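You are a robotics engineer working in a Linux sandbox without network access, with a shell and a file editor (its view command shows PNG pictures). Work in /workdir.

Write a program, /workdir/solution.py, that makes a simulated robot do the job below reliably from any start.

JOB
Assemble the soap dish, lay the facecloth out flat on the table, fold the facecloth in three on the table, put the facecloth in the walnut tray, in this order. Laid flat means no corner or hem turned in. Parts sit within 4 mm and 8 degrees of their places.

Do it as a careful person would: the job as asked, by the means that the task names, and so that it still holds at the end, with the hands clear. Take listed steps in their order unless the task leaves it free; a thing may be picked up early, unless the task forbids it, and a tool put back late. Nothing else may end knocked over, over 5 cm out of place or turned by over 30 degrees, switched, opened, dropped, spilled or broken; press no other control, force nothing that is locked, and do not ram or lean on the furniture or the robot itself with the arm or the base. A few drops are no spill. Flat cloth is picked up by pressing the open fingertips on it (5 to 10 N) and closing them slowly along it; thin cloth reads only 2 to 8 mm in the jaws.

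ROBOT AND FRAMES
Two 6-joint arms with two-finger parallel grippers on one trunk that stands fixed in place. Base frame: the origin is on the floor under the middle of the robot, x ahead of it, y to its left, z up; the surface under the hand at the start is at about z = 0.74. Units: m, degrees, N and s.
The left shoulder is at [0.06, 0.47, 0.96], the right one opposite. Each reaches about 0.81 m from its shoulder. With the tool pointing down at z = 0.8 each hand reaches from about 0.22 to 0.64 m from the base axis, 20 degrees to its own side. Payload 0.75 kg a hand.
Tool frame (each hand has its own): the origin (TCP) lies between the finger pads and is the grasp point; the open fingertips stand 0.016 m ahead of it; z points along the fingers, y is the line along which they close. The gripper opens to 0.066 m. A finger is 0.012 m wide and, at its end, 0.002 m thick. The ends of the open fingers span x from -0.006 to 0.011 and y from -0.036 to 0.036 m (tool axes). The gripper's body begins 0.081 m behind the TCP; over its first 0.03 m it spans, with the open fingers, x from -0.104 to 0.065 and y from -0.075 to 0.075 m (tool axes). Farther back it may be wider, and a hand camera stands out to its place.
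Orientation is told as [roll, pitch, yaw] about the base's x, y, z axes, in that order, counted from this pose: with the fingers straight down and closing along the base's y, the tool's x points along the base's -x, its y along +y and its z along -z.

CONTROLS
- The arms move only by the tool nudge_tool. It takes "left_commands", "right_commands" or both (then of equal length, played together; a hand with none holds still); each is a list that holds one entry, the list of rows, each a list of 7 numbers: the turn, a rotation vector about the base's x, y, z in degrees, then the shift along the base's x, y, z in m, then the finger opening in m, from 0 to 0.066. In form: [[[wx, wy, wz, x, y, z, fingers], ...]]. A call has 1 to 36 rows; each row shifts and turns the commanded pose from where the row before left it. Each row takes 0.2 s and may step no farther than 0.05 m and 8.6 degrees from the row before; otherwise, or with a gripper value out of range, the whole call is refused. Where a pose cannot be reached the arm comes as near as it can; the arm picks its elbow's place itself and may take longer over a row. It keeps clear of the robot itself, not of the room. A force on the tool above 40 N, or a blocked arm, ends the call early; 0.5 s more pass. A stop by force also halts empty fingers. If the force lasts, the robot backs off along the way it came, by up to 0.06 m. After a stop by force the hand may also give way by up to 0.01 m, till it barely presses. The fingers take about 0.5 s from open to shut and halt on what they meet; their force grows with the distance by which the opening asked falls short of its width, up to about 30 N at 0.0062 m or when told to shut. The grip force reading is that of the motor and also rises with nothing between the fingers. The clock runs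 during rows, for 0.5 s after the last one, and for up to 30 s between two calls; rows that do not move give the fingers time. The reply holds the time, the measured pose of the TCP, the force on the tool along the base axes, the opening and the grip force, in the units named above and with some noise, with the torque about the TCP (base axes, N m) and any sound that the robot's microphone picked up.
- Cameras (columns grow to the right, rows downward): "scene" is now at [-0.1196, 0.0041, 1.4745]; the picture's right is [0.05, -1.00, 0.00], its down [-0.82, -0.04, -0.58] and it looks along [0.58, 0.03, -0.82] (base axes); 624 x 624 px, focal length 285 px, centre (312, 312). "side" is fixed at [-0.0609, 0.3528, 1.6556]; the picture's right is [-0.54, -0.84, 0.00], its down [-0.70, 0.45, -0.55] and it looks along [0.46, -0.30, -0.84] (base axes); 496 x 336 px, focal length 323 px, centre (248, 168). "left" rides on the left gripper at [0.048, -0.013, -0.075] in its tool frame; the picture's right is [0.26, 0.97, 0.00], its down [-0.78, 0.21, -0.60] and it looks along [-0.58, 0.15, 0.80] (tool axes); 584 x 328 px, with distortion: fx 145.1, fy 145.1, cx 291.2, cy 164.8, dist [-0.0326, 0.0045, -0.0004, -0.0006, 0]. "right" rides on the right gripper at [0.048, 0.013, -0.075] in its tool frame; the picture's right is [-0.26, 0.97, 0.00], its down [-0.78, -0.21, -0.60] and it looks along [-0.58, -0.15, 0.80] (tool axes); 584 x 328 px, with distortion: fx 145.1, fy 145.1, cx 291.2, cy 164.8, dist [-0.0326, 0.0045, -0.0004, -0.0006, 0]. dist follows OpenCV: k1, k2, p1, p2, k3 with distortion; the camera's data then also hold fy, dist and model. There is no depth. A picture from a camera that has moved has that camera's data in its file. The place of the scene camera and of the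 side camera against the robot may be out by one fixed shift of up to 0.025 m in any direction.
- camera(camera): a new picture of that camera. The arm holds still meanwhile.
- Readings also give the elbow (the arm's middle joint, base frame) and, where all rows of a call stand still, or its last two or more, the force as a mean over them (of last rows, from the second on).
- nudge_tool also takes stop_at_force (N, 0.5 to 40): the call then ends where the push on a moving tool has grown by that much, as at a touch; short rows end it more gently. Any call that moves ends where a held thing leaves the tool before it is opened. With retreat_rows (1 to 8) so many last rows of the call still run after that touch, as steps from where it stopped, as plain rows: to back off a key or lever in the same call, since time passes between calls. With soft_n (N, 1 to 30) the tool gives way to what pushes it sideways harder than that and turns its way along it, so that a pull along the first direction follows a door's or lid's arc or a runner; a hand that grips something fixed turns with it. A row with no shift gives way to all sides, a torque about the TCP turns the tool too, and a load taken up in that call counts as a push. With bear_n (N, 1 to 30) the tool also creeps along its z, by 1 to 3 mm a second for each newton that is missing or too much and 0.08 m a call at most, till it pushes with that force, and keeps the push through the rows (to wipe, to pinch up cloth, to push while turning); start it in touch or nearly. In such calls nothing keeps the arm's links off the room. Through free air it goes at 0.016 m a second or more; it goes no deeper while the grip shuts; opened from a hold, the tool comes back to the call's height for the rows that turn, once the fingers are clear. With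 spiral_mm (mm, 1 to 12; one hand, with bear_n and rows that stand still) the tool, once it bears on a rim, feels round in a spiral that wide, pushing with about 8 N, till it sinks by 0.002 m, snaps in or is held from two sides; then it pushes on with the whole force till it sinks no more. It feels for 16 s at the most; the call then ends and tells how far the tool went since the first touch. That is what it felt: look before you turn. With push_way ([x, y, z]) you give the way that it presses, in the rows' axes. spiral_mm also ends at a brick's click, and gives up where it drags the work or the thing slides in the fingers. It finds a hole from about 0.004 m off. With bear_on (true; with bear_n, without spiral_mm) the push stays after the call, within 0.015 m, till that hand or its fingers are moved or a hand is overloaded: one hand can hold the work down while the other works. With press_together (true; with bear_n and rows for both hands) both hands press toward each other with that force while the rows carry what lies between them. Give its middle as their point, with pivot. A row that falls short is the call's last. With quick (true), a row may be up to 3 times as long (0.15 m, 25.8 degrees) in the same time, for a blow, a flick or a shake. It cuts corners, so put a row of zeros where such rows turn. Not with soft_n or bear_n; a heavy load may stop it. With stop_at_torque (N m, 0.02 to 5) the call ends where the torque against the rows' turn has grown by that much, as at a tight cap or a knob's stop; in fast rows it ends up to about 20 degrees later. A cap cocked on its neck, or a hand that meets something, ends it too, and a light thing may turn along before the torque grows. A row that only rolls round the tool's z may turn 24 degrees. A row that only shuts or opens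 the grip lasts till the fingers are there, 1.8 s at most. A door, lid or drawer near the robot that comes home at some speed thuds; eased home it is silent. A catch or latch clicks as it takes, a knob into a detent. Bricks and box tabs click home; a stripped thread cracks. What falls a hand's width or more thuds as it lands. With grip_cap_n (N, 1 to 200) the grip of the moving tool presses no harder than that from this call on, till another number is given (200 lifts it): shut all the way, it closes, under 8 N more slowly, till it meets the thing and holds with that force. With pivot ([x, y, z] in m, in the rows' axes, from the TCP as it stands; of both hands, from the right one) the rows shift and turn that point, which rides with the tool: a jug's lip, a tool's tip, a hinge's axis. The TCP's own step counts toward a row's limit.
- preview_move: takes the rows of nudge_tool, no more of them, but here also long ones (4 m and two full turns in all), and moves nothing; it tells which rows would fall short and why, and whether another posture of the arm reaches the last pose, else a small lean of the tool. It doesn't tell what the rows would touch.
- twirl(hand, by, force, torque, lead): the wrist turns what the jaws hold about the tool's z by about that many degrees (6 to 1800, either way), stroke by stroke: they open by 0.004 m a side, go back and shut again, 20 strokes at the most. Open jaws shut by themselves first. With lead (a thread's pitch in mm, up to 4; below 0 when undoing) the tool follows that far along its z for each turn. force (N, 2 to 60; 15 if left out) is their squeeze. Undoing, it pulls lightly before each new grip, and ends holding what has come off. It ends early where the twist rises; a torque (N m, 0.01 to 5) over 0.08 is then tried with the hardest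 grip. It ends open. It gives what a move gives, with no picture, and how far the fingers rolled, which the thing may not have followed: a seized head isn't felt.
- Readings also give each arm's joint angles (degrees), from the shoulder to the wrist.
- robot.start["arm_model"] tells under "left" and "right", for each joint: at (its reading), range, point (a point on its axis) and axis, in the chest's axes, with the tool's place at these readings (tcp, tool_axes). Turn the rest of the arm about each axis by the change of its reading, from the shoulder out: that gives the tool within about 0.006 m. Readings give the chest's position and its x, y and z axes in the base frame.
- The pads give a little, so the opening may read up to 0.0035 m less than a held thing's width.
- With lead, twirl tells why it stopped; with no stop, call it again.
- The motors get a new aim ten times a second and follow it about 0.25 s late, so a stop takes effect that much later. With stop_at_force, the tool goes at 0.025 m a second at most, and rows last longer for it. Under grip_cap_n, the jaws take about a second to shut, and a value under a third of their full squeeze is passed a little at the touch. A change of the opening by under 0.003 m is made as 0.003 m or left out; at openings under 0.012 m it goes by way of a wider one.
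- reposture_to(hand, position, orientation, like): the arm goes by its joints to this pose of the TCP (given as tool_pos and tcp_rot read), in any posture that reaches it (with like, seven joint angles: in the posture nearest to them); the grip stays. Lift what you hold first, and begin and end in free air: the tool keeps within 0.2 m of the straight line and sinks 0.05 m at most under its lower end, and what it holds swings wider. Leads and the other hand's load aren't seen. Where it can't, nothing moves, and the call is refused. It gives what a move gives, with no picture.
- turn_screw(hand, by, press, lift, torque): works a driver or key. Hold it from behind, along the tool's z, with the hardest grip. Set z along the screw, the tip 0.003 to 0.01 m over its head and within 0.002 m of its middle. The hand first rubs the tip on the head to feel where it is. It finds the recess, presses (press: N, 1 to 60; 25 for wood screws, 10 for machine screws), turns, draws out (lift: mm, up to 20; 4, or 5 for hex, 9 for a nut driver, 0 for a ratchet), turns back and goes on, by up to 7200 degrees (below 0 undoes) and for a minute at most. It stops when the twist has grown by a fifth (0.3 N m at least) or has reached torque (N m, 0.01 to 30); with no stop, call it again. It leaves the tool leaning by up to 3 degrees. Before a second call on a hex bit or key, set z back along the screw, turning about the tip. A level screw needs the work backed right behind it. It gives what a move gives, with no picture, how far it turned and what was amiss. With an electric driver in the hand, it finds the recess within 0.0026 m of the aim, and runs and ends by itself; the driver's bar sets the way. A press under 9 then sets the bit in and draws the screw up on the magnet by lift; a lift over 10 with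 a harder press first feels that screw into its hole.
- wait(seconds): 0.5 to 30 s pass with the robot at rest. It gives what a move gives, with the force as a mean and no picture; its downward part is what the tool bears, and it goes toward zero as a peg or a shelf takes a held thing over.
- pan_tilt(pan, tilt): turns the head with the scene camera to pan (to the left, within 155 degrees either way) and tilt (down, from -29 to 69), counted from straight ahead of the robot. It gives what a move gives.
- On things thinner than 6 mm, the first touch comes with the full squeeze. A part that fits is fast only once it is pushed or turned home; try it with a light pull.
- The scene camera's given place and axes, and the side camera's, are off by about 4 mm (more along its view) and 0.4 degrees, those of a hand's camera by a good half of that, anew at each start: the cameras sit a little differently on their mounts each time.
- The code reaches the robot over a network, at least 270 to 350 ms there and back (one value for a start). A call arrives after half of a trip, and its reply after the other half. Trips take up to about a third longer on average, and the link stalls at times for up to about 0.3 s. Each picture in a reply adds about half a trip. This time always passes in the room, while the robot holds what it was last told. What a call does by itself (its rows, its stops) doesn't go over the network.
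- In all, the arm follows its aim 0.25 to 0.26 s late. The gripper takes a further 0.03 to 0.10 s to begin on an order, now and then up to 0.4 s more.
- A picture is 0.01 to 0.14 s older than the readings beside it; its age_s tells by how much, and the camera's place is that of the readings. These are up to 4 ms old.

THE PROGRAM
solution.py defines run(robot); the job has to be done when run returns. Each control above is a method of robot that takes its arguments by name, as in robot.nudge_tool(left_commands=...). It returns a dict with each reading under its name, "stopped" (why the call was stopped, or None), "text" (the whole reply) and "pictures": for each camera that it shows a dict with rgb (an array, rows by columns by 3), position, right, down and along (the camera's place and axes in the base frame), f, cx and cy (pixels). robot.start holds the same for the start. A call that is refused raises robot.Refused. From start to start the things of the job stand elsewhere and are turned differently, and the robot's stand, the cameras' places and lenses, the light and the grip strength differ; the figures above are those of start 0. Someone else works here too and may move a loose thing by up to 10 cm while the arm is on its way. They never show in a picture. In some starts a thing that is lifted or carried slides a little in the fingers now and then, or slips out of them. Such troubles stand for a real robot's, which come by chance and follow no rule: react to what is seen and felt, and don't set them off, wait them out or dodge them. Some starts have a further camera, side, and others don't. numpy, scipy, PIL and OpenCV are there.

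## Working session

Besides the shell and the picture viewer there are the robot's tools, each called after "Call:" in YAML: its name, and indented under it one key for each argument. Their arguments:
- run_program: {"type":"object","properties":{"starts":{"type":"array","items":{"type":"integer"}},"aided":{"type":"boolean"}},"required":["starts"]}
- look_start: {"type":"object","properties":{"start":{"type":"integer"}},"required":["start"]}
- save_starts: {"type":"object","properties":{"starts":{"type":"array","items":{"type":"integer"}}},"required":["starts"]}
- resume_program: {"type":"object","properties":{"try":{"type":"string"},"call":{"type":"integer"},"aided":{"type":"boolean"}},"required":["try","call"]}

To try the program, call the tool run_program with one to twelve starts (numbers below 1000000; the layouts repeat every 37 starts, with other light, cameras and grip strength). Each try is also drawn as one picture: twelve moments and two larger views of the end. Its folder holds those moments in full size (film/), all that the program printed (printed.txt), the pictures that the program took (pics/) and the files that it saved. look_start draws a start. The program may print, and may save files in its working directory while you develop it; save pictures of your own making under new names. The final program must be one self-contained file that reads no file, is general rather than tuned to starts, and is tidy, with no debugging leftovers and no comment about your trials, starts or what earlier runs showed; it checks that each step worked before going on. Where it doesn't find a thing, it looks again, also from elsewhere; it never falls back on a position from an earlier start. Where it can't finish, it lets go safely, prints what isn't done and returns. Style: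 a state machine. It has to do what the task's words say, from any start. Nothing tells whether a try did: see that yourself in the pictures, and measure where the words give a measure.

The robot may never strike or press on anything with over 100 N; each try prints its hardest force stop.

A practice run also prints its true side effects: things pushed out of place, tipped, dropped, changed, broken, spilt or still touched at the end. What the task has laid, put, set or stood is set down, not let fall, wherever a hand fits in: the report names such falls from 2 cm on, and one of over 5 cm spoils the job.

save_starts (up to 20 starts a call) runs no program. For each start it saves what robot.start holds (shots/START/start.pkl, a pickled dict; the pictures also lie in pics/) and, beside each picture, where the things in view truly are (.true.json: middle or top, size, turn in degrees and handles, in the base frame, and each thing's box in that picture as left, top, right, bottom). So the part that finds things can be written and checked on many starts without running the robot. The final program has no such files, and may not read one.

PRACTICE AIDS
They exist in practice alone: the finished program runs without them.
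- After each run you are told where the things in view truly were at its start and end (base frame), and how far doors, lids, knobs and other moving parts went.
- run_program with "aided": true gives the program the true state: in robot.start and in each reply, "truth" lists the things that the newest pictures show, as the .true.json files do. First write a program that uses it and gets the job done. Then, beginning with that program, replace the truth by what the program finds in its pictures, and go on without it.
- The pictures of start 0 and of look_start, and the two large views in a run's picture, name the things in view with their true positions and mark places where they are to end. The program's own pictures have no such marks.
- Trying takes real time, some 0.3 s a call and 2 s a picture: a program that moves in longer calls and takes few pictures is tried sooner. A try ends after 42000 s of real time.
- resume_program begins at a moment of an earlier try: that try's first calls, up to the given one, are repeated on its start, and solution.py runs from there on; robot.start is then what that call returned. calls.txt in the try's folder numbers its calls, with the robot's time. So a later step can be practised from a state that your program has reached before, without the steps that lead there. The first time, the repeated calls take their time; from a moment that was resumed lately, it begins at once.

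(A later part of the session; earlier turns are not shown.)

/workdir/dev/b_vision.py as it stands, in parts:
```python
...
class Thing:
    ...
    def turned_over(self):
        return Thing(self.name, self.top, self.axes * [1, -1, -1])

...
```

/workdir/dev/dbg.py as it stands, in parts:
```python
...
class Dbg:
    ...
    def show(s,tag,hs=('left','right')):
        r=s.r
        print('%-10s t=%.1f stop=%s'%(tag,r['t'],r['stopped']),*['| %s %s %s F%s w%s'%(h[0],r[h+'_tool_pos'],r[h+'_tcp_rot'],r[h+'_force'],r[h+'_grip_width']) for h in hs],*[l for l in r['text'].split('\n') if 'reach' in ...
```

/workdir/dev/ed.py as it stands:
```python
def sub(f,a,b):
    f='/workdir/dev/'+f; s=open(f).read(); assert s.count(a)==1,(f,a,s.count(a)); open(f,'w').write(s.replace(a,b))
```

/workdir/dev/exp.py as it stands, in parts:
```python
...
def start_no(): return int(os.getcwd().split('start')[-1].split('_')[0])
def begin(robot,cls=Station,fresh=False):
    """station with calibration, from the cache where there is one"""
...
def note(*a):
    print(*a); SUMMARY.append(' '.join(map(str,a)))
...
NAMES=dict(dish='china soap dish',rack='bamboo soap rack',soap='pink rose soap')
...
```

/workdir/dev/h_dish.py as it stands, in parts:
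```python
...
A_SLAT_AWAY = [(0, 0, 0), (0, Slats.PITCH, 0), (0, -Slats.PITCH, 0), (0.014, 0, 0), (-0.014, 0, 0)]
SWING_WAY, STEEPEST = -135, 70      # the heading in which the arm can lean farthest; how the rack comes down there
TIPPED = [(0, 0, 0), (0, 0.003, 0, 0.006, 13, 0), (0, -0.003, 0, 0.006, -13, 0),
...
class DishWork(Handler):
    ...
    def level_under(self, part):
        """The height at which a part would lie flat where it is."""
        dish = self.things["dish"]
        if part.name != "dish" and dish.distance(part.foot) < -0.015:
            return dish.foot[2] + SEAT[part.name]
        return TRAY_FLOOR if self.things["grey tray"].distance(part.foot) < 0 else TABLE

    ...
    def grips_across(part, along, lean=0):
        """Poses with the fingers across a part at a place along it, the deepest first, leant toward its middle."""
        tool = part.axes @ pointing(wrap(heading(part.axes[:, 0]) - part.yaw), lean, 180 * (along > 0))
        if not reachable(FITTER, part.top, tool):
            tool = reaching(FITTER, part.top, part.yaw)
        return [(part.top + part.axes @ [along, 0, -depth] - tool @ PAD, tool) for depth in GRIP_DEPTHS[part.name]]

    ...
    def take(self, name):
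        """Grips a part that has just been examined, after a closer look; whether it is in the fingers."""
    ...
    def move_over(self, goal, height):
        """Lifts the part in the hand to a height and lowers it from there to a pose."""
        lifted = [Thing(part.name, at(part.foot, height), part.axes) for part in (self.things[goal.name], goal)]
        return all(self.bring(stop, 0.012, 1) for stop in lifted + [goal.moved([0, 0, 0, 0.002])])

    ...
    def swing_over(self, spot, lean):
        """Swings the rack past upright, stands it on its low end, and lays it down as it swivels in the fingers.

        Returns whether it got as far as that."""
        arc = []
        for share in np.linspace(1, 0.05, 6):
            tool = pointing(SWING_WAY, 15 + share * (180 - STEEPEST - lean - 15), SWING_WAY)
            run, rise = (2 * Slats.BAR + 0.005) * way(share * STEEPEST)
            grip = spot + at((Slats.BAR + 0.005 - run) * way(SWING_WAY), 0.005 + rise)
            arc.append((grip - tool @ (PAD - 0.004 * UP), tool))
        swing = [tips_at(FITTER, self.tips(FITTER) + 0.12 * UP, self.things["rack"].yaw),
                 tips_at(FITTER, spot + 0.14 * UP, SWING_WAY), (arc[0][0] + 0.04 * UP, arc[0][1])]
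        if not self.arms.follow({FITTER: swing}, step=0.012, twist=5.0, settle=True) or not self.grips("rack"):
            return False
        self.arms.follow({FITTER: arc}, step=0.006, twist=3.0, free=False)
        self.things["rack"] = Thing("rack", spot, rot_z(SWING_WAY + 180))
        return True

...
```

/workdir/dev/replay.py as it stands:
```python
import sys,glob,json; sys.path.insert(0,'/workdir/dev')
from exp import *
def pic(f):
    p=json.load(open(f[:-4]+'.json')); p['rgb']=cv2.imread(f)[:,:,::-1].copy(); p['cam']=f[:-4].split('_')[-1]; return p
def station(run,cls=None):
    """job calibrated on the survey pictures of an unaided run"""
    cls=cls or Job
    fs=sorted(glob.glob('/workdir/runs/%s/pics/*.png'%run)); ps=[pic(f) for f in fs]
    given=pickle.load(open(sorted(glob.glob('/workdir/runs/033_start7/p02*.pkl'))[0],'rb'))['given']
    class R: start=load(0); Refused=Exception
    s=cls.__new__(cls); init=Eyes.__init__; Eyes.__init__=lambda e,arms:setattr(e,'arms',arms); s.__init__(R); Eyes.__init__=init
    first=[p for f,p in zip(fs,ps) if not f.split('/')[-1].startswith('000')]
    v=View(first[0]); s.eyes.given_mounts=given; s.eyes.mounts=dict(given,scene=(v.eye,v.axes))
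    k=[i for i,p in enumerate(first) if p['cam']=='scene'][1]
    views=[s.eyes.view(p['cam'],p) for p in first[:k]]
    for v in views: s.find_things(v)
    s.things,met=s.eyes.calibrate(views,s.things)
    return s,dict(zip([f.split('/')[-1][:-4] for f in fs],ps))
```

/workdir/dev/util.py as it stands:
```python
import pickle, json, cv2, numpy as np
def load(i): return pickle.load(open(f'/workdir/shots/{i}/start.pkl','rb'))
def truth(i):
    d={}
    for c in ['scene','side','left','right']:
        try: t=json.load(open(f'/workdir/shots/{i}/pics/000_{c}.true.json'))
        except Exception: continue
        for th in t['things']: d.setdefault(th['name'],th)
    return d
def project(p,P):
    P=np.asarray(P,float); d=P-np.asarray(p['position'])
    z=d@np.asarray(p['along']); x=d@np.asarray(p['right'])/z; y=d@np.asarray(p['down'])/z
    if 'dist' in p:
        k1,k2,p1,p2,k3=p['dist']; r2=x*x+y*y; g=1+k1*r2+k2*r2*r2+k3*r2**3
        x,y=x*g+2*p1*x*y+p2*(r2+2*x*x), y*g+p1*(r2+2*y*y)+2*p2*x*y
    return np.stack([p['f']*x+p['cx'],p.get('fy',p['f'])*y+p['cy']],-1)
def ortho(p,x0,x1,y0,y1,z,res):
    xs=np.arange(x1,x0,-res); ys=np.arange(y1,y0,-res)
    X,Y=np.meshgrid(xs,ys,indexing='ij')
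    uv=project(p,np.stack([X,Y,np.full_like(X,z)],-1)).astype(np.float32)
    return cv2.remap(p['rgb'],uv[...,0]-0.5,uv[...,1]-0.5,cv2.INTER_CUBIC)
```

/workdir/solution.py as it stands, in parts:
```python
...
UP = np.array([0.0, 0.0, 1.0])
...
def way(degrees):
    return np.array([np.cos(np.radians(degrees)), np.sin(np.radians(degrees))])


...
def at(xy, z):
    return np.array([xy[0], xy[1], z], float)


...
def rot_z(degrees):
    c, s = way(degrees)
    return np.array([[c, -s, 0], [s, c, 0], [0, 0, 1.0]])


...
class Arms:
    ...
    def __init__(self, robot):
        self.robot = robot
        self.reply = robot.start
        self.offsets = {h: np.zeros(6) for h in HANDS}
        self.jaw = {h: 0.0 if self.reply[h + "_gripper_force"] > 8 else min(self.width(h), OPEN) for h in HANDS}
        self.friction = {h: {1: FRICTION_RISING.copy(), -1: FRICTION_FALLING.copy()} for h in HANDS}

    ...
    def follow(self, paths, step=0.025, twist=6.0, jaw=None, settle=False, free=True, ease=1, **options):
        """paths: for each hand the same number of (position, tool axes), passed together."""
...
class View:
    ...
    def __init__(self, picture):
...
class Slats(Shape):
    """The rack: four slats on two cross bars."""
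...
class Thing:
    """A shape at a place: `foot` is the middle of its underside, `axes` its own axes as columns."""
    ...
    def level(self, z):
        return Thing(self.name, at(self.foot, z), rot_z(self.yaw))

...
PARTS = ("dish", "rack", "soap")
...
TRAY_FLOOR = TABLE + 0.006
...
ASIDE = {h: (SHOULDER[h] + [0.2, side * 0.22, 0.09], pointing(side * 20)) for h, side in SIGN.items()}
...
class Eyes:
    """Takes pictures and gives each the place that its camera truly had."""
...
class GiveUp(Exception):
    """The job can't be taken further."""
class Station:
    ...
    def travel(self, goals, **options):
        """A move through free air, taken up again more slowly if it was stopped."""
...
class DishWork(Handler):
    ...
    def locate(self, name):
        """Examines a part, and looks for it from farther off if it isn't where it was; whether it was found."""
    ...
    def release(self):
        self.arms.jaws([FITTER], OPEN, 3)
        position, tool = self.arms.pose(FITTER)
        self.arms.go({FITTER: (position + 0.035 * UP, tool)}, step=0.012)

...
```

```bash
cd /workdir && python3 - <<'E'
import sys; sys.path.insert(0,'dev')
from util import load
for j in load(0)['arm_model']['left']['joints'] if 'joints' in load(0)['arm_model']['left'] else load(0)['arm_model']['left'].items(): print(j)
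E
cat > dev/x_over.py <<'E'
import sys; sys.path.insert(0,'/workdir/dev')
from replay import *
def truth(d,tag):
    note('  ',tag,*['%s %s yaw %s tilt %s |'%(n,d.truth[NAMES[n]]['centre'],d.truth[NAMES[n]].get('yaw'),d.truth[NAMES[n]].get('tilt')) for n in PARTS if NAMES[n] in d.truth])
class T(DevJob):
    def turn_rack_over(s):
        s.acts+=' TURN'; d=s.arms.robot; follow=s.arms.follow
        def spy(paths,**k):
            path=paths.get('left',[])
            if len(path)==6:
                for p in path:
                    follow({'left':[p]},**k); d.pic('left','arc',True); d.pic('scene','arc',True); d.show('arc',('left',)); truth(d,'arc F%s w%s'%(d.r['left_force'],d.r['left_grip_width']))
                return True
            r=follow(paths,**k)
            if len(path)==3: d.pic('left','swung',True); d.pic('scene','swung',True); d.show('swung',('left',)); truth(d,'swung')
            return r
        s.arms.follow=spy; super().turn_rack_over(); s.arms.follow=follow
        d.pic('left','after',True); truth(d,'after')
    def flatten(s): truth(s.arms.robot,'end'); return 'finished'
@quiet
def run(robot):
    base,P=station('076_start645')
    d=Dbg(robot); s=T.__new__(T)
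    init=Eyes.__init__; Eyes.__init__=lambda e,arms:setattr(e,'arms',arms); s.__init__(d); Eyes.__init__=init
    s.eyes.mounts=base.eyes.mounts; s.eyes.given_mounts=base.eyes.given_mounts; s.arms.offsets=base.arms.offsets; s.things=base.things
    d.extra=lambda:dict(mounts=s.eyes.mounts,given=s.eyes.given_mounts,offsets=s.arms.offsets,things=dict(s.things),friction=s.arms.friction)
    s.MOST_VISITS=dict(s.MOST_VISITS,assemble=7,explore=0)
    s.things['rack']=Thing('rack',s.things['dish'].foot+0.0055*UP,s.things['dish'].axes)
    s.release()
    s.run('assemble')
E
cp dev/x_over.py solution.py
```

```text
('at', [9.03, -2.28, 0.0, 90.16, -0.03, 92.78, 8.96])
('range', [[-175.0, 175.0], [-104.0, 70.0], [0.0, 0.0], [2.0, 178.0], [-175.0, 175.0], [-105.0, 126.0], [-175.0, 175.0]])
('point', [[0.06, 0.47, -0.048], [0.06, 0.47, 0.0], [0.06, 0.47, 0.0], [0.107, 0.4625, 0.3021], [0.3044, 0.4312, 0.3095], [0.403, 0.4155, 0.3132], [0.4019, 0.4157, 0.2085]])
('axis', [[0.0, 0.0, -1.0], [0.157, 0.9876, 0.0], [0.0, 0.0, 0.0], [0.157, 0.9876, 0.0], [-0.9869, 0.1569, -0.037], [0.157, 0.9876, 0.0006], [0.0113, -0.0024, 0.9999]])
('slides', [False, False, False, False, False, False, False])
('tcp', [0.4009, 0.4159, 0.1135])
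('tool_axes', [[-0.9999, 0.0004, 0.0105], [0.0004, 1.0, 0.0024], [-0.0105, 0.0024, -0.9999]])
```

Call:
resume_program:
  try: "076_start645"
  call: 31
  aided: true

```text
start 645: the program ran to its end; ended at 206 s after 96 calls; force stops 0; side effects: none; picture: runs/077_start645/film.png
truly, at the start (base frame, m): china soap dish middle [0.303, 0.21, 0.755], turned -2.0 degrees; bamboo soap rack middle [0.305, 0.31, 0.756], turned -2.0 degrees; pink rose soap middle [0.308, 0.398, 0.758], turned -2.0 degrees; facecloth middle [0.531, 0.329, 0.757], its own corners [[0.639, 0.297, 0.743], [0.552, 0.369, 0.743], [0.558, 0.416, 0.757], [0.437, 0.221, 0.743]], 34% lying open; table top [0.588, -0.129, 0.74], turned 90.0 degrees; walnut tray top [0.415, -0.364, 0.746], turned 97.0 degrees; grey soap tray middle [0.305, 0.298, 0.746], turned -92.0 degrees
truly, at the end (base frame, m): china soap dish middle [0.303, 0.208, 0.755], turned -1.0 degrees; bamboo soap rack middle [0.302, 0.207, 0.762], turned -1.0 degrees; pink rose soap middle [0.301, 0.206, 0.785], turned -1.0 degrees; facecloth middle [0.531, 0.329, 0.757], its own corners [[0.639, 0.297, 0.743], [0.552, 0.369, 0.743], [0.558, 0.416, 0.757], [0.437, 0.221, 0.743]], 34% lying open; table top [0.588, -0.129, 0.74], turned 90.0 degrees; walnut tray top [0.415, -0.364, 0.746], turned 97.0 degrees
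assemble p0 c39  put rack
assemble p11 c92  put soap
assemble p27 c96 
   end dish [0.303, 0.208, 0.755] yaw -1.0 tilt 0 | rack [0.302, 0.207, 0.762] yaw -1.0 tilt 0 | soap [0.301, 0.206, 0.785] yaw -1.0 tilt 0 |
flatten p28 c96
```

```bash
cd /workdir && head -40 runs/077_start645/log.txt; python3 dev/sheet.py 077 '00*' 6
```

```text
== assemble pic 0 call 2 t 86.7
      on its back 0.27 against 0.33 True
      rack [308.  207.4 752. ] yaw -2.0 tilt 5.9 quality 0.33
      looked for rack left [0.313 0.281 0.751]
      looked for dish left [0.31  0.206 0.746]
      dish [309.9 208.3 745.8] yaw -1.9 tilt 0.1 quality 1.00
      rack [311.3 281.5 746.4] yaw -9.9 tilt 0.0 quality 0.96
      rack [311.  281.6 746.5] yaw -9.8 tilt 0.1 quality 0.99
      off [-2.6  1.  -1.5]
      off [ 3.6 -1.3  3.8] held [-6.5  0.3 25.9] tilt 0.7 q 0.92
      off [ 0.3  0.8 -2. ] held [-6.6  0.5 25.5] tilt 10.7 q 0.94
      off [-1.1  0.3 -0.2] held [-6.5  0.3 25.3] tilt 9.9 q 0.91
      dish again [-0.4 -0.2  0. ] 0.31 of 0.31
      off [1.  0.1 2.1] held [-6.5  0.7 25.6] tilt 9.7 q 0.87
      off [-0.5  1.2  1.3] held [-6.5  0.7 25.8] tilt 10.3 q 0.89
      off [-0.9 -1.  -1.1] held [-6.4  0.5 25.8] tilt 0.1 q 0.78
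assemble p0 c39  put rack
== assemble pic 11 call 39 t 135.7
      rack [309.2 205.5 752.4] yaw -1.2 tilt 0.1 quality 0.91
      dish round rack [309.4 205.9 745.8] yaw -1.4 quality 1.00
      soap [315.6 395.9 746.7] yaw -1.9 tilt 0.0 quality 1.00
      soap [315.7 395.7 746.6] yaw -2.3 tilt 0.0 quality 1.00
      off [-1.4  0.7  0.1]
      off [ 2.5 -0.  -0.1] held [ 2.7  0.8 26.1] tilt 0.3 q 1.00
      off [-0.4  0.2 -3.8] held [ 3.1  0.7 26.6] tilt 0.5 q 1.00
      off [-0.2  0.1 -0.6] held [ 3.2  0.7 26.3] tilt 0.2 q 0.96
      dish again [0.4 0.2 0.1] 0.40 of 0.37
      off [1.  0.7 1.7] held [ 2.9  0.7 26.3] tilt 0.3 q 1.00
      off [ 1.3 -1.9  2.1] held [ 2.8  0.8 26.9] tilt 0.8 q 0.96
      off [-0.9  0.9  0.2] held [ 2.6  0.9 26.4] tilt 0.9 q 0.96
      off [ 0.3 -1.7  1.2] held [ 3.2  0.6 26.3] tilt 0.8 q 0.96
      dish again [ 0.7  0.1 -0. ] 0.41 of 0.38
      off [0.2 0.1 0.8] held [ 2.9  0.7 26.1] tilt 0.3 q 1.00
      off [ 1.2 -1.8  1.6] held [ 3.1  0.5 26.6] tilt 0.4 q 0.96
      off [ 0.7 -0.6  0.7] held [ 2.9  0.5 26.5] tilt 0.2 q 1.00
      off [ 0.8  0.  -0.1] held [ 3.   0.7 26.4] tilt 0.2 q 0.96
      dish again [0.8 0.2 0. ] 0.41 of 0.43
      off [-0.5 -0.3  2. ] held [ 3.2  0.8 26.2] tilt 0.2 q 0.96
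      off [-0.7 -1.  -0.1] held [ 3.   0.6 26.3] tilt 0.1 q 1.00
assemble p11 c92  put soap
['/workdir/runs/077_start645'] 10
```

View /workdir/view/s.png

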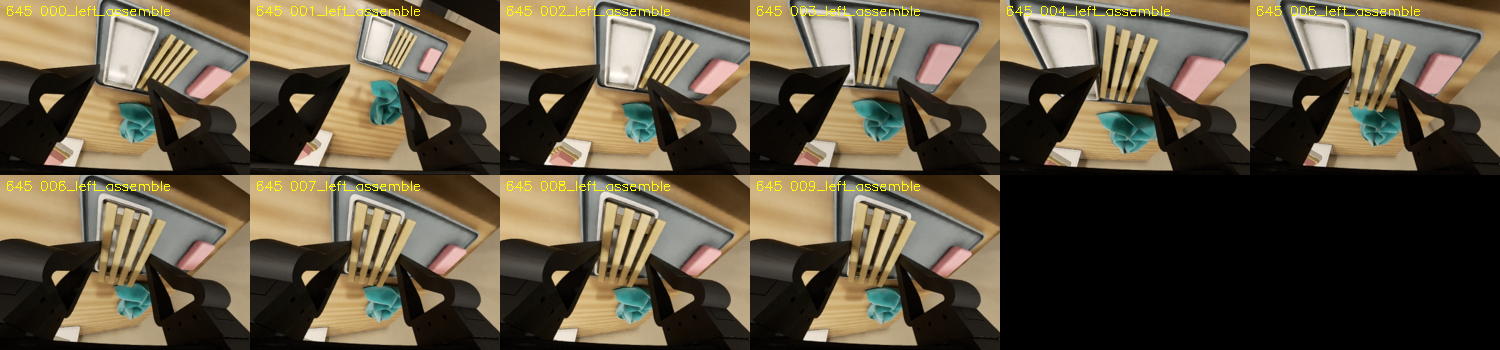

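```bash
cd /workdir && ls cal | tr '\n' ' '; cat > dev/x_over.py <<'E'
import sys; sys.path.insert(0,'/workdir/dev')
from exp import *
SPY=True
def truth(d,tag):
    note('  ',tag,*['%s %s y%s t%s |'%(n,d.truth[NAMES[n]]['centre'],d.truth[NAMES[n]].get('yaw'),d.truth[NAMES[n]].get('tilt')) for n in PARTS if NAMES[n] in d.truth])
class T(DevJob):
    spoil=False
    def grip_pose(s,name):
        if s.spoil:
            part=s.things[name]; return s.grips_across(part,np.copysign(Slats.BAR,part.axes[0,0]),40)[0]
        return super().grip_pose(name)
    def swing_over(s,spot,lean):
        s.acts+=' SWING%d'%lean; d=s.arms.robot; follow=s.arms.follow
        def spy(paths,**k):
            path=paths.get('left',[])
            if len(path)==6:
                for p in path:
                    follow({'left':[p]},**k); d.pic('left','arc',True); d.show('arc',('left',)); r=d.truth[NAMES['rack']]; note('      arc',r['centre'],r.get('tilt'),d.r['left_force'],d.r['left_grip_width'],d.r['stopped'])
                return True
            r=follow(paths,**k)
            if len(path)==3: d.pic('left','swung',True); d.pic('scene','swung',True); d.show('swung',('left',)); truth(d,'swung')
            return r
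        if SPY: s.arms.follow=spy
        r=super().swing_over(spot,lean); s.arms.follow=follow
        return r
    def turn_rack_over(s):
        s.acts+=' TURN'; d=s.arms.robot; super().turn_rack_over(); d.pic('left','after',True); truth(d,'after')
    def put(s,n):
        if n=='soap': raise GiveUp('rack is in')
        return super().put(n)
@quiet
def run(robot):
    d,s=begin(robot,T)
    d.extra=lambda:dict(mounts=s.eyes.mounts,given=s.eyes.given_mounts,offsets=s.arms.offsets,things=dict(s.things),friction=s.arms.friction)
    s.MOST_VISITS=dict(s.MOST_VISITS,assemble=7,explore=0)
    s.travel(ASIDE); s.locate('dish'); s.locate('rack'); s.spoil=True; s.turn_rack_over(); s.spoil=False; note('spoilt at call',d.calls)
    try: s.run('assemble')
    except GiveUp as e: truth(d,str(e))
E
cp dev/x_over.py solution.py
```

```text
0.pkl 1.pkl 11.pkl 18.pkl 2.pkl 27.pkl 3.pkl 34.pkl 36.pkl 4.pkl 5.pkl 6.pkl 8.pkl 
```

Call:
run_program:
  starts: [0,1]
  aided: true

```text
start 0: the program ran to its end; ended at 15 s after 7 calls; force stops 0; side effects: none; picture: runs/078_start0/film.png
truly, at the start (base frame, m): china soap dish middle [0.283, 0.198, 0.755], turned -1.0 degrees; bamboo soap rack middle [0.284, 0.298, 0.756], turned -1.0 degrees; pink rose soap middle [0.285, 0.386, 0.758], turned -1.0 degrees; facecloth middle [0.536, 0.316, 0.757], its own corners [[0.64, 0.279, 0.753], [0.553, 0.354, 0.742], [0.555, 0.388, 0.756], [0.485, 0.198, 0.743]], 35% lying open; table top [0.588, -0.128, 0.74], turned 90.0 degrees; walnut tray top [0.416, -0.32, 0.746], turned 74.0 degrees; grey soap tray middle [0.284, 0.286, 0.746], turned -91.0 degrees; walnut tray middle [0.416, -0.32, 0.753], turned -106.0 degrees
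truly, at the end (base frame, m): china soap dish middle [0.283, 0.198, 0.755], turned -1.0 degrees; bamboo soap rack middle [0.284, 0.298, 0.756], turned -1.0 degrees; pink rose soap middle [0.285, 0.386, 0.758], turned -1.0 degrees; facecloth middle [0.536, 0.316, 0.757], its own corners [[0.64, 0.279, 0.753], [0.553, 0.354, 0.742], [0.555, 0.388, 0.756], [0.485, 0.198, 0.743]], 35% lying open; table top [0.588, -0.128, 0.74], turned 90.0 degrees; walnut tray top [0.416, -0.32, 0.746], turned 74.0 degrees; grey soap tray middle [0.284, 0.286, 0.746], turned -91.0 degrees
Traceback (most recent call last):
  File "/workdir/dev/exp.py", line 31, in run
    try: f(robot)
         ~^^^^^^^
  File "solution.py", line 36, in run
    s.travel(ASIDE); s.locate('dish'); s.locate('rack'); s.spoil=True; s.turn_rack_over(); s.spoil=False; note('spoilt at call',d.calls)
                                                                       ~~~~~~~~~~~~~~~~^^
  File "solution.py", line 27, in turn_rack_over
    s.acts+=' TURN'; d=s.arms.robot; super().turn_rack_over(); d.pic('left','after',True); truth(d,'after')
    ^^^^^^
AttributeError: 'T' object has no attribute 'acts'

start 1: the program ran to its end; ended at 16 s after 7 calls; force stops 0; side effects: none; picture: runs/078_start1/film.png
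truly, at the start (base frame, m): china soap dish middle [0.271, 0.165, 0.755], turned 0.0 degrees; bamboo soap rack middle [0.271, 0.265, 0.756], turned 0.0 degrees; pink rose soap middle [0.27, 0.353, 0.758], turned 0.0 degrees; facecloth middle [0.524, 0.217, 0.757], its own corners [[0.64, 0.216, 0.746], [0.529, 0.264, 0.743], [0.527, 0.277, 0.759], [0.442, 0.08, 0.743]], 35% lying open; table top [0.588, -0.178, 0.74], turned 90.0 degrees; walnut tray top [0.386, -0.408, 0.746], turned 92.0 degrees; grey soap tray middle [0.271, 0.253, 0.746], turned -90.0 degrees
truly, at the end (base frame, m): china soap dish middle [0.271, 0.165, 0.755], turned 0.0 degrees; bamboo soap rack middle [0.271, 0.265, 0.756], turned 0.0 degrees; pink rose soap middle [0.27, 0.353, 0.758], turned 0.0 degrees; facecloth middle [0.524, 0.217, 0.757], its own corners [[0.64, 0.216, 0.746], [0.529, 0.264, 0.743], [0.527, 0.277, 0.759], [0.442, 0.08, 0.743]], 35% lying open; table top [0.588, -0.178, 0.74], turned 90.0 degrees; walnut tray top [0.386, -0.408, 0.746], turned 92.0 degrees; grey soap tray middle [0.271, 0.253, 0.746], turned -90.0 degrees; walnut tray middle [0.386, -0.408, 0.753], turned -88.0 degrees
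Traceback (most recent call last):
  File "/workdir/dev/exp.py", line 31, in run
    try: f(robot)
         ~^^^^^^^
  File "solution.py", line 36, in run
    s.travel(ASIDE); s.locate('dish'); s.locate('rack'); s.spoil=True; s.turn_rack_over(); s.spoil=False; note('spoilt at call',d.calls)
                                                                       ~~~~~~~~~~~~~~~~^^
  File "solution.py", line 27, in turn_rack_over
    s.acts+=' TURN'; d=s.arms.robot; super().turn_rack_over(); d.pic('left','after',True); truth(d,'after')
    ^^^^^^
AttributeError: 'T' object has no attribute 'acts'
```

```bash
cd /workdir && sed -i "s/^    spoil=False/    spoil=False; acts=''/" dev/x_over.py && cp dev/x_over.py solution.py
```

```text
(no output)
```

Call:
run_program:
  starts: [0,1]
  aided: true

```text
start 0: the program ran to its end; ended at 198 s after 130 calls; force stops 0; side effects: none; picture: runs/079_start0/film.png
truly, at the start (base frame, m): china soap dish middle [0.283, 0.198, 0.755], turned -1.0 degrees; bamboo soap rack middle [0.284, 0.298, 0.756], turned -1.0 degrees; pink rose soap middle [0.285, 0.386, 0.758], turned -1.0 degrees; facecloth middle [0.536, 0.316, 0.757], its own corners [[0.64, 0.279, 0.753], [0.553, 0.354, 0.742], [0.555, 0.388, 0.756], [0.485, 0.198, 0.743]], 35% lying open; table top [0.588, -0.128, 0.74], turned 90.0 degrees; walnut tray top [0.416, -0.32, 0.746], turned 74.0 degrees; grey soap tray middle [0.284, 0.286, 0.746], turned -91.0 degrees; walnut tray middle [0.416, -0.32, 0.753], turned -106.0 degrees
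truly, at the end (base frame, m): china soap dish middle [0.282, 0.2, 0.755], turned 0.0 degrees; bamboo soap rack middle [0.282, 0.199, 0.762], turned 0.0 degrees; pink rose soap middle [0.284, 0.387, 0.758], turned -1.0 degrees; facecloth middle [0.536, 0.316, 0.757], its own corners [[0.64, 0.279, 0.753], [0.553, 0.354, 0.742], [0.555, 0.388, 0.756], [0.485, 0.198, 0.743]], 35% lying open; table top [0.588, -0.128, 0.74], turned 90.0 degrees; walnut tray top [0.416, -0.32, 0.746], turned 74.0 degrees; grey soap tray middle [0.284, 0.285, 0.746], turned -91.0 degrees
   swung dish [0.283, 0.198, 0.755] y-1.0 t0 | rack [0.263, 0.268, 0.836] y39.0 t112 | soap [0.285, 0.386, 0.758] y-1.0 t0 |
      arc [0.26, 0.274, 0.799] 110 [8.6, 4.0, 20.5] 0.0571 None
      arc [0.273, 0.283, 0.794] 127 [9.6, 1.7, -0.7] 0.0574 None
      arc [0.279, 0.288, 0.79] 137 [12.7, 3.7, 3.4] 0.0574 None
      arc [0.28, 0.291, 0.781] 151 [12.0, 1.1, -2.7] 0.0571 None
      arc [0.281, 0.293, 0.77] 164 [9.9, -0.9, -4.0] 0.0574 None
      arc [0.281, 0.293, 0.759] 177 [7.1, -0.9, 0.5] 0.0571 None
   after dish [0.283, 0.197, 0.755] y-1.0 t0 | rack [0.281, 0.293, 0.756] y44.0 t180 | soap [0.284, 0.387, 0.758] y-1.0 t0 |
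spoilt at call 33
   after dish [0.283, 0.197, 0.755] y-1.0 t0 | rack [0.281, 0.296, 0.756] y-1.0 t180 | soap [0.284, 0.387, 0.758] y-1.0 t0 |
assemble p12 c60  TURN
   swung dish [0.283, 0.197, 0.755] y-1.0 t0 | rack [0.267, 0.273, 0.839] y42.0 t68 | soap [0.284, 0.387, 0.758] y-1.0 t0 |
      arc [0.262, 0.277, 0.795] 70 [4.2, 3.7, 15.5] 0.0571 None
      arc [0.273, 0.283, 0.789] 57 [10.3, 1.2, -0.1] 0.0574 None
      arc [0.278, 0.288, 0.786] 47 [11.1, 1.5, 0.6] 0.0574 None
      arc [0.282, 0.293, 0.777] 29 [11.9, -0.1, -2.2] 0.0574 None
      arc [0.281, 0.293, 0.768] 15 [11.7, -0.1, -2.9] 0.0571 None
      arc [0.282, 0.294, 0.758] 2 [9.0, -1.2, -2.1] 0.0571 None
   after dish [0.283, 0.197, 0.755] y-1.0 t0 | rack [0.282, 0.294, 0.756] y44.0 t0 | soap [0.284, 0.387, 0.758] y-1.0 t0 |
assemble p20 c92  TURN SWING39
assemble p32 c124  put rack
   rack is in dish [0.282, 0.2, 0.755] y0.0 t0 | rack [0.282, 0.199, 0.762] y0.0 t0 | soap [0.284, 0.387, 0.758] y-1.0 t0 |

start 1: the program ran to its end; ended at 215 s after 130 calls; force stops 0; side effects: none; picture: runs/079_start1/film.png
truly, at the start (base frame, m): china soap dish middle [0.271, 0.165, 0.755], turned 0.0 degrees; bamboo soap rack middle [0.271, 0.265, 0.756], turned 0.0 degrees; pink rose soap middle [0.27, 0.353, 0.758], turned 0.0 degrees; facecloth middle [0.524, 0.217, 0.757], its own corners [[0.64, 0.216, 0.746], [0.529, 0.264, 0.743], [0.527, 0.277, 0.759], [0.442, 0.08, 0.743]], 35% lying open; table top [0.588, -0.178, 0.74], turned 90.0 degrees; walnut tray top [0.386, -0.408, 0.746], turned 92.0 degrees; grey soap tray middle [0.271, 0.253, 0.746], turned -90.0 degrees
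truly, at the end (base frame, m): china soap dish middle [0.271, 0.161, 0.755], turned 1.0 degrees; bamboo soap rack middle [0.269, 0.16, 0.762], turned 1.0 degrees; pink rose soap middle [0.269, 0.354, 0.758], turned 0.0 degrees; facecloth middle [0.523, 0.217, 0.757], its own corners [[0.64, 0.216, 0.746], [0.529, 0.264, 0.743], [0.525, 0.279, 0.761], [0.442, 0.08, 0.743]], 36% lying open; table top [0.588, -0.178, 0.74], turned 90.0 degrees; walnut tray top [0.386, -0.408, 0.746], turned 92.0 degrees; grey soap tray middle [0.27, 0.252, 0.746], turned -90.0 degrees; walnut tray middle [0.386, -0.408, 0.753], turned -88.0 degrees
   swung dish [0.271, 0.165, 0.755] y0.0 t0 | rack [0.247, 0.239, 0.838] y39.0 t111 | soap [0.27, 0.353, 0.758] y0.0 t0 |
      arc [0.246, 0.24, 0.799] 109 [3.0, 5.9, 20.1] 0.0575 None
      arc [0.26, 0.246, 0.795] 125 [7.8, 0.8, -0.5] 0.0575 None
      arc [0.266, 0.253, 0.792] 135 [12.3, 0.9, 0.4] 0.0575 None
      arc [0.265, 0.258, 0.782] 150 [9.7, -1.4, -4.2] 0.0575 None
      arc [0.266, 0.26, 0.771] 164 [10.0, -1.7, -5.5] 0.0575 None
      arc [0.267, 0.262, 0.76] 176 [4.3, -0.3, 2.8] 0.0575 None
   after dish [0.271, 0.165, 0.755] y0.0 t0 | rack [0.268, 0.262, 0.756] y45.0 t180 | soap [0.269, 0.353, 0.758] y0.0 t0 |
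spoilt at call 33
   after dish [0.271, 0.165, 0.755] y0.0 t0 | rack [0.27, 0.262, 0.756] y0.0 t180 | soap [0.269, 0.353, 0.758] y0.0 t0 |
assemble p12 c60  TURN
   swung dish [0.271, 0.165, 0.755] y0.0 t0 | rack [0.249, 0.237, 0.834] y41.0 t70 | soap [0.269, 0.353, 0.758] y0.0 t0 |
      arc [0.249, 0.242, 0.807] 65 [6.1, 11.2, 19.9] 0.0575 None
      arc [0.271, 0.254, 0.796] 70 [8.7, -0.6, -6.3] 0.0572 None
      arc [0.278, 0.259, 0.791] 60 [16.2, -0.4, 5.1] 0.0575 None
      arc [0.277, 0.264, 0.784] 43 [9.0, -0.9, 3.0] 0.0575 None
      arc [0.271, 0.264, 0.771] 19 [4.7, 0.4, 4.7] 0.0575 None
      arc [0.273, 0.266, 0.76] 5 [7.2, -1.7, -2.4] 0.057 None
   after dish [0.271, 0.163, 0.755] y1.0 t0 | rack [0.273, 0.267, 0.756] y45.0 t0 | soap [0.269, 0.354, 0.758] y0.0 t0 |
assemble p20 c92  TURN SWING39
assemble p32 c124  put rack
   rack is in dish [0.271, 0.161, 0.755] y1.0 t0 | rack [0.269, 0.16, 0.762] y1.0 t0 | soap [0.269, 0.354, 0.758] y0.0 t0 |
```

```bash
cd /workdir && python3 dev/sheet.py 079_start1 '01[2-9]*,02*,03[0-5]*' 6; grep -v "^      off\|dish again" runs/079_start1/log.txt | cut -c1-200 | head -90
```

```text
['/workdir/runs/079_start1'] 24
      dish [266.7 164.7 745.9] yaw 0.5 tilt 0.0 quality 1.00
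      on its back 0.61 against 0.88 False
      rack [266.9 263.9 747.3] yaw 0.7 tilt 2.5 quality 0.88
      rack [266.1 264.  746.1] yaw 0.3 tilt 0.0 quality 1.00
      lean 40.0 [0.266 0.262 0.746]
swung      t=40.2 stop=None | l [0.269, 0.256, 0.883] [-3.6, -70.7, -130.5] F[-8.4, 1.3, 2.6] w0.0572
   swung dish [0.271, 0.165, 0.755] y0.0 t0 | rack [0.247, 0.239, 0.838] y39.0 t111 | soap [0.27, 0.353, 0.758] y0.0 t0 |
arc        t=43.8 stop=None | l [0.2661, 0.2569, 0.8423] [-2.2, -69.5, -131.2] F[3.0, 5.9, 20.1] w0.0575
      arc [0.246, 0.24, 0.799] 109 [3.0, 5.9, 20.1] 0.0575 None
arc        t=46.3 stop=None | l [0.2853, 0.2685, 0.8342] [2.9, -56.7, -135.1] F[7.8, 0.8, -0.5] w0.0575
      arc [0.26, 0.246, 0.795] 125 [7.8, 0.8, -0.5] 0.0575 None
arc        t=48.7 stop=None | l [0.2932, 0.279, 0.8263] [2.7, -47.1, -134.2] F[12.3, 0.9, 0.4] w0.0575
      arc [0.266, 0.253, 0.792] 135 [12.3, 0.9, 0.4] 0.0575 None
arc        t=51.0 stop=None | l [0.296, 0.2856, 0.8087] [0.9, -37.1, -133.8] F[9.7, -1.4, -4.2] w0.0575
      arc [0.265, 0.258, 0.782] 150 [9.7, -1.4, -4.2] 0.0575 None
arc        t=53.3 stop=None | l [0.298, 0.2893, 0.7901] [0.8, -27.3, -132.9] F[10.0, -1.7, -5.5] w0.0575
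      arc [0.266, 0.26, 0.771] 164 [10.0, -1.7, -5.5] 0.0575 None
arc        t=55.8 stop=None | l [0.2982, 0.2901, 0.7712] [1.2, -17.0, -133.3] F[4.3, -0.3, 2.8] w0.0575
      arc [0.267, 0.262, 0.76] 176 [4.3, -0.3, 2.8] 0.0575 None
   after dish [0.271, 0.165, 0.755] y0.0 t0 | rack [0.268, 0.262, 0.756] y45.0 t180 | soap [0.269, 0.353, 0.758] y0.0 t0 |
spoilt at call 33
== assemble pic 12 call 33 t 59.4
      dish [266.7 164.5 745.9] yaw 0.6 tilt 0.0 quality 1.00
      on its back 0.93 against 0.75 True
      rack [262.9 262.8 767.4] yaw 45.2 tilt 0.1 quality 0.93
      on its back 0.93 against 0.72 True
      rack [262.9 263.  767.2] yaw 45.2 tilt 0.1 quality 0.93
      on its back 0.85 against 0.75 True
      rack [263.9 263.1 766.6] yaw 44.9 tilt 0.0 quality 0.85
      lean 0.4 [0.266 0.262 0.746]
   after dish [0.271, 0.165, 0.755] y0.0 t0 | rack [0.27, 0.262, 0.756] y0.0 t180 | soap [0.269, 0.353, 0.758] y0.0 t0 |
assemble p12 c60  TURN
== assemble pic 20 call 60 t 104.0
      dish [266.7 164.2 746. ] yaw 0.5 tilt 0.0 quality 1.00
      on its back 0.99 against 0.78 True
      rack [265.6 261.8 766.9] yaw -0.1 tilt 0.1 quality 0.99
      on its back 1.00 against 0.67 True
      rack [265.5 261.  767. ] yaw -0.5 tilt 0.1 quality 1.00
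      lean 39.8 [0.266 0.262 0.746]
swung      t=137.1 stop=None | l [0.2695, 0.2537, 0.8792] [-3.2, -71.0, -130.9] F[-6.1, 0.7, 3.2] w0.0572
   swung dish [0.271, 0.165, 0.755] y0.0 t0 | rack [0.249, 0.237, 0.834] y41.0 t70 | soap [0.269, 0.353, 0.758] y0.0 t0 |
arc        t=140.8 stop=None | l [0.268, 0.2586, 0.843] [0.1, -69.4, -132.7] F[6.1, 11.2, 19.9] w0.0575
      arc [0.249, 0.242, 0.807] 65 [6.1, 11.2, 19.9] 0.0575 None
arc        t=143.1 stop=None | l [0.2867, 0.2701, 0.8348] [2.9, -57.2, -134.3] F[8.7, -0.6, -6.3] w0.0572
      arc [0.271, 0.254, 0.796] 70 [8.7, -0.6, -6.3] 0.0572 None
arc        t=145.5 stop=None | l [0.2965, 0.2775, 0.8283] [2.5, -47.7, -133.2] F[16.2, -0.4, 5.1] w0.0575
      arc [0.278, 0.259, 0.791] 60 [16.2, -0.4, 5.1] 0.0575 None
arc        t=148.0 stop=None | l [0.3023, 0.285, 0.8147] [2.8, -36.4, -134.7] F[9.0, -0.9, 3.0] w0.0575
      arc [0.277, 0.264, 0.784] 43 [9.0, -0.9, 3.0] 0.0575 None
arc        t=150.5 stop=None | l [0.2983, 0.2887, 0.7879] [1.1, -26.9, -133.3] F[4.7, 0.4, 4.7] w0.0575
      arc [0.271, 0.264, 0.771] 19 [4.7, 0.4, 4.7] 0.0575 None
arc        t=152.8 stop=None | l [0.2983, 0.29, 0.7687] [0.7, -17.1, -132.7] F[7.2, -1.7, -2.4] w0.057
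      arc [0.273, 0.266, 0.76] 5 [7.2, -1.7, -2.4] 0.057 None
   after dish [0.271, 0.163, 0.755] y1.0 t0 | rack [0.273, 0.267, 0.756] y45.0 t0 | soap [0.269, 0.354, 0.758] y0.0 t0 |
assemble p20 c92  TURN SWING39
== assemble pic 32 call 92 t 156.7
      dish [266.1 162.6 746. ] yaw 0.7 tilt 0.0 quality 0.98
      rack [268.7 267.5 746.3] yaw 45.4 tilt 0.1 quality 0.99
      rack [269.3 267.3 746. ] yaw 45.3 tilt 0.1 quality 0.99
assemble p32 c124  put rack
== assemble pic 41 call 124 t 207.4
      rack [264.4 160.  752. ] yaw 0.9 tilt 0.1 quality 1.00
      dish round rack [266.3 160.4 746. ] yaw 0.9 quality 0.93
      soap [265.1 353.5 746.7] yaw -0.3 tilt 0.0 quality 1.00
   rack is in dish [0.271, 0.161, 0.755] y1.0 t0 | rack [0.269, 0.16, 0.762] y1.0 t0 | soap [0.269, 0.354, 0.758] y0.0 t0 |
```

View /workdir/view/s.png

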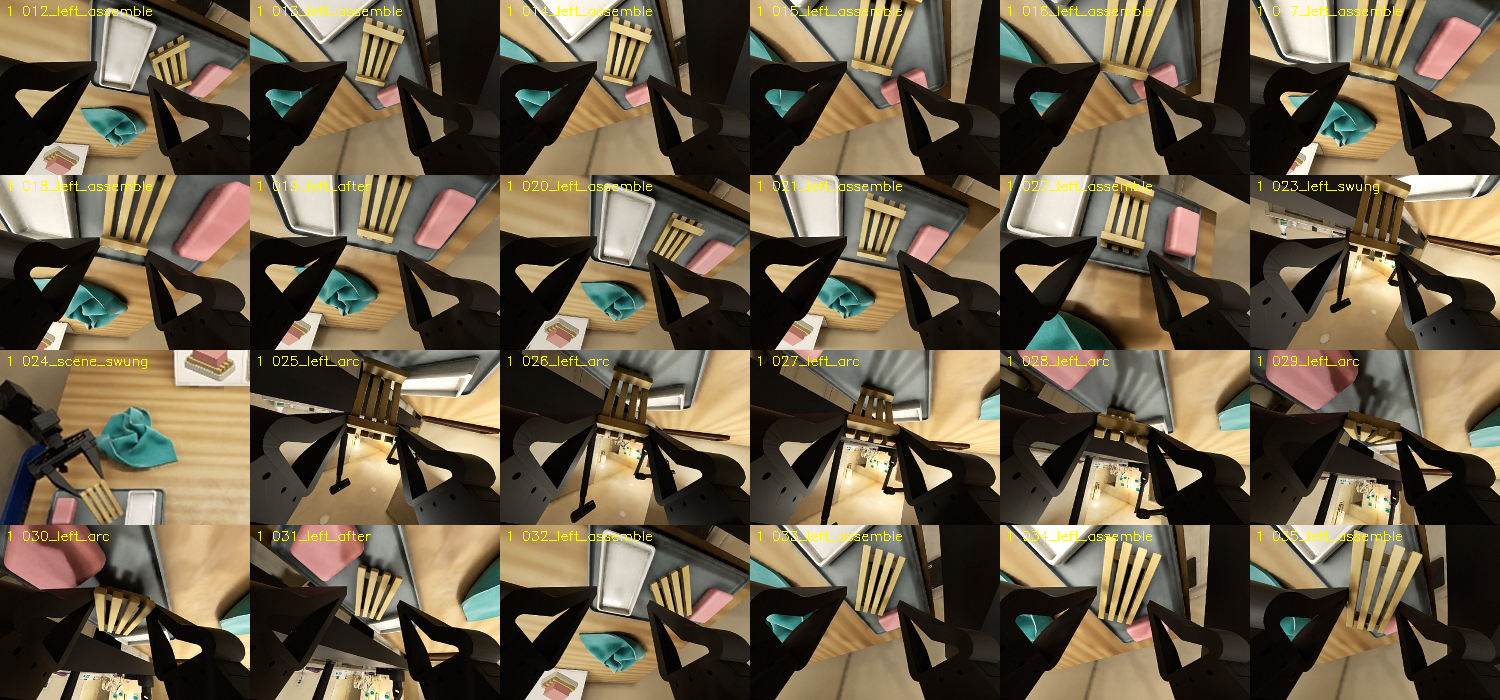

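```bash
cd /workdir/dev && python3 - <<'E'
from ed import sub
sub('h_dish.py','-135, 70 ','-142, 70 ')
sub('h_dish.py','''            run, rise = (2 * Slats.BAR + 0.005) * way(share * STEEPEST)
            grip = spot + at((Slats.BAR + 0.005 - run) * way(SWING_WAY), 0.005 + rise)
''','''            run, rise = (2 * Slats.BAR + 0.007) * way(share * STEEPEST)
            grip = spot + at((Slats.BAR - run) * way(SWING_WAY), 0.005 + rise)
''')
s=open('x_over.py').read()
s=s.replace('SPY=True','SPY=False')
s=s.replace('''        return super().grip_pose(name)''','''        if s.plain:
            part=s.things[name].turned_over(); return s.grips_across(part,np.copysign(Slats.BAR,part.axes[0,0]))[0]
        return super().grip_pose(name)''').replace("spoil=False; acts=''","spoil=plain=False; acts=''")
s=s.replace('''note('spoilt at call',d.calls)''','''mess(s,d); note('spoilt at call',d.calls)''')
s=s.replace('''@quiet''','''# (relative to, dx, dy, dyaw, height)
CASE={2:('dish',0,0,0,0.008),3:('dish',0,0.008,3,0.02),4:('dish',0,-0.13,20,0.0),5:('soap',0,-0.056,0,0.002),6:('dish',0.0,0.075,-8,0.02),8:('rack',0,0,80,0.002),
      11:('dish',0.01,0.03,25,0.02),18:('soap',0,-0.035,5,0.026),27:('rack',0,0,-25,0.002),34:('dish',0.004,0,0,0.02),36:('rack',0.09,0,10,0.01),0:('rack',0,0,0,0.002),1:('rack',0,0.015,8,0.002)}
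def mess(s,d):
    ref,dx,dy,dyaw,h=CASE[start_no()]
    s.locate('rack'); s.plain=True
    if s.take('rack'):
        base=s.things[ref]; goal=Thing('rack',at(base.foot+[dx,dy,0],TRAY_FLOOR+h),rot_z(s.things['dish'].yaw+dyaw)).turned_over()
        s.move_over(goal,0.81)
    s.plain=False; s.release(); d.pic('left','mess',True); truth(d,'mess %s'%(CASE[start_no()],))
    s.things['rack']=s.things['rack'].level(s.level_under(s.things['rack']))
@quiet''')
open('x_over.py','w').write(s)
E
cp x_over.py ../solution.py
```

```text
(no output)
```

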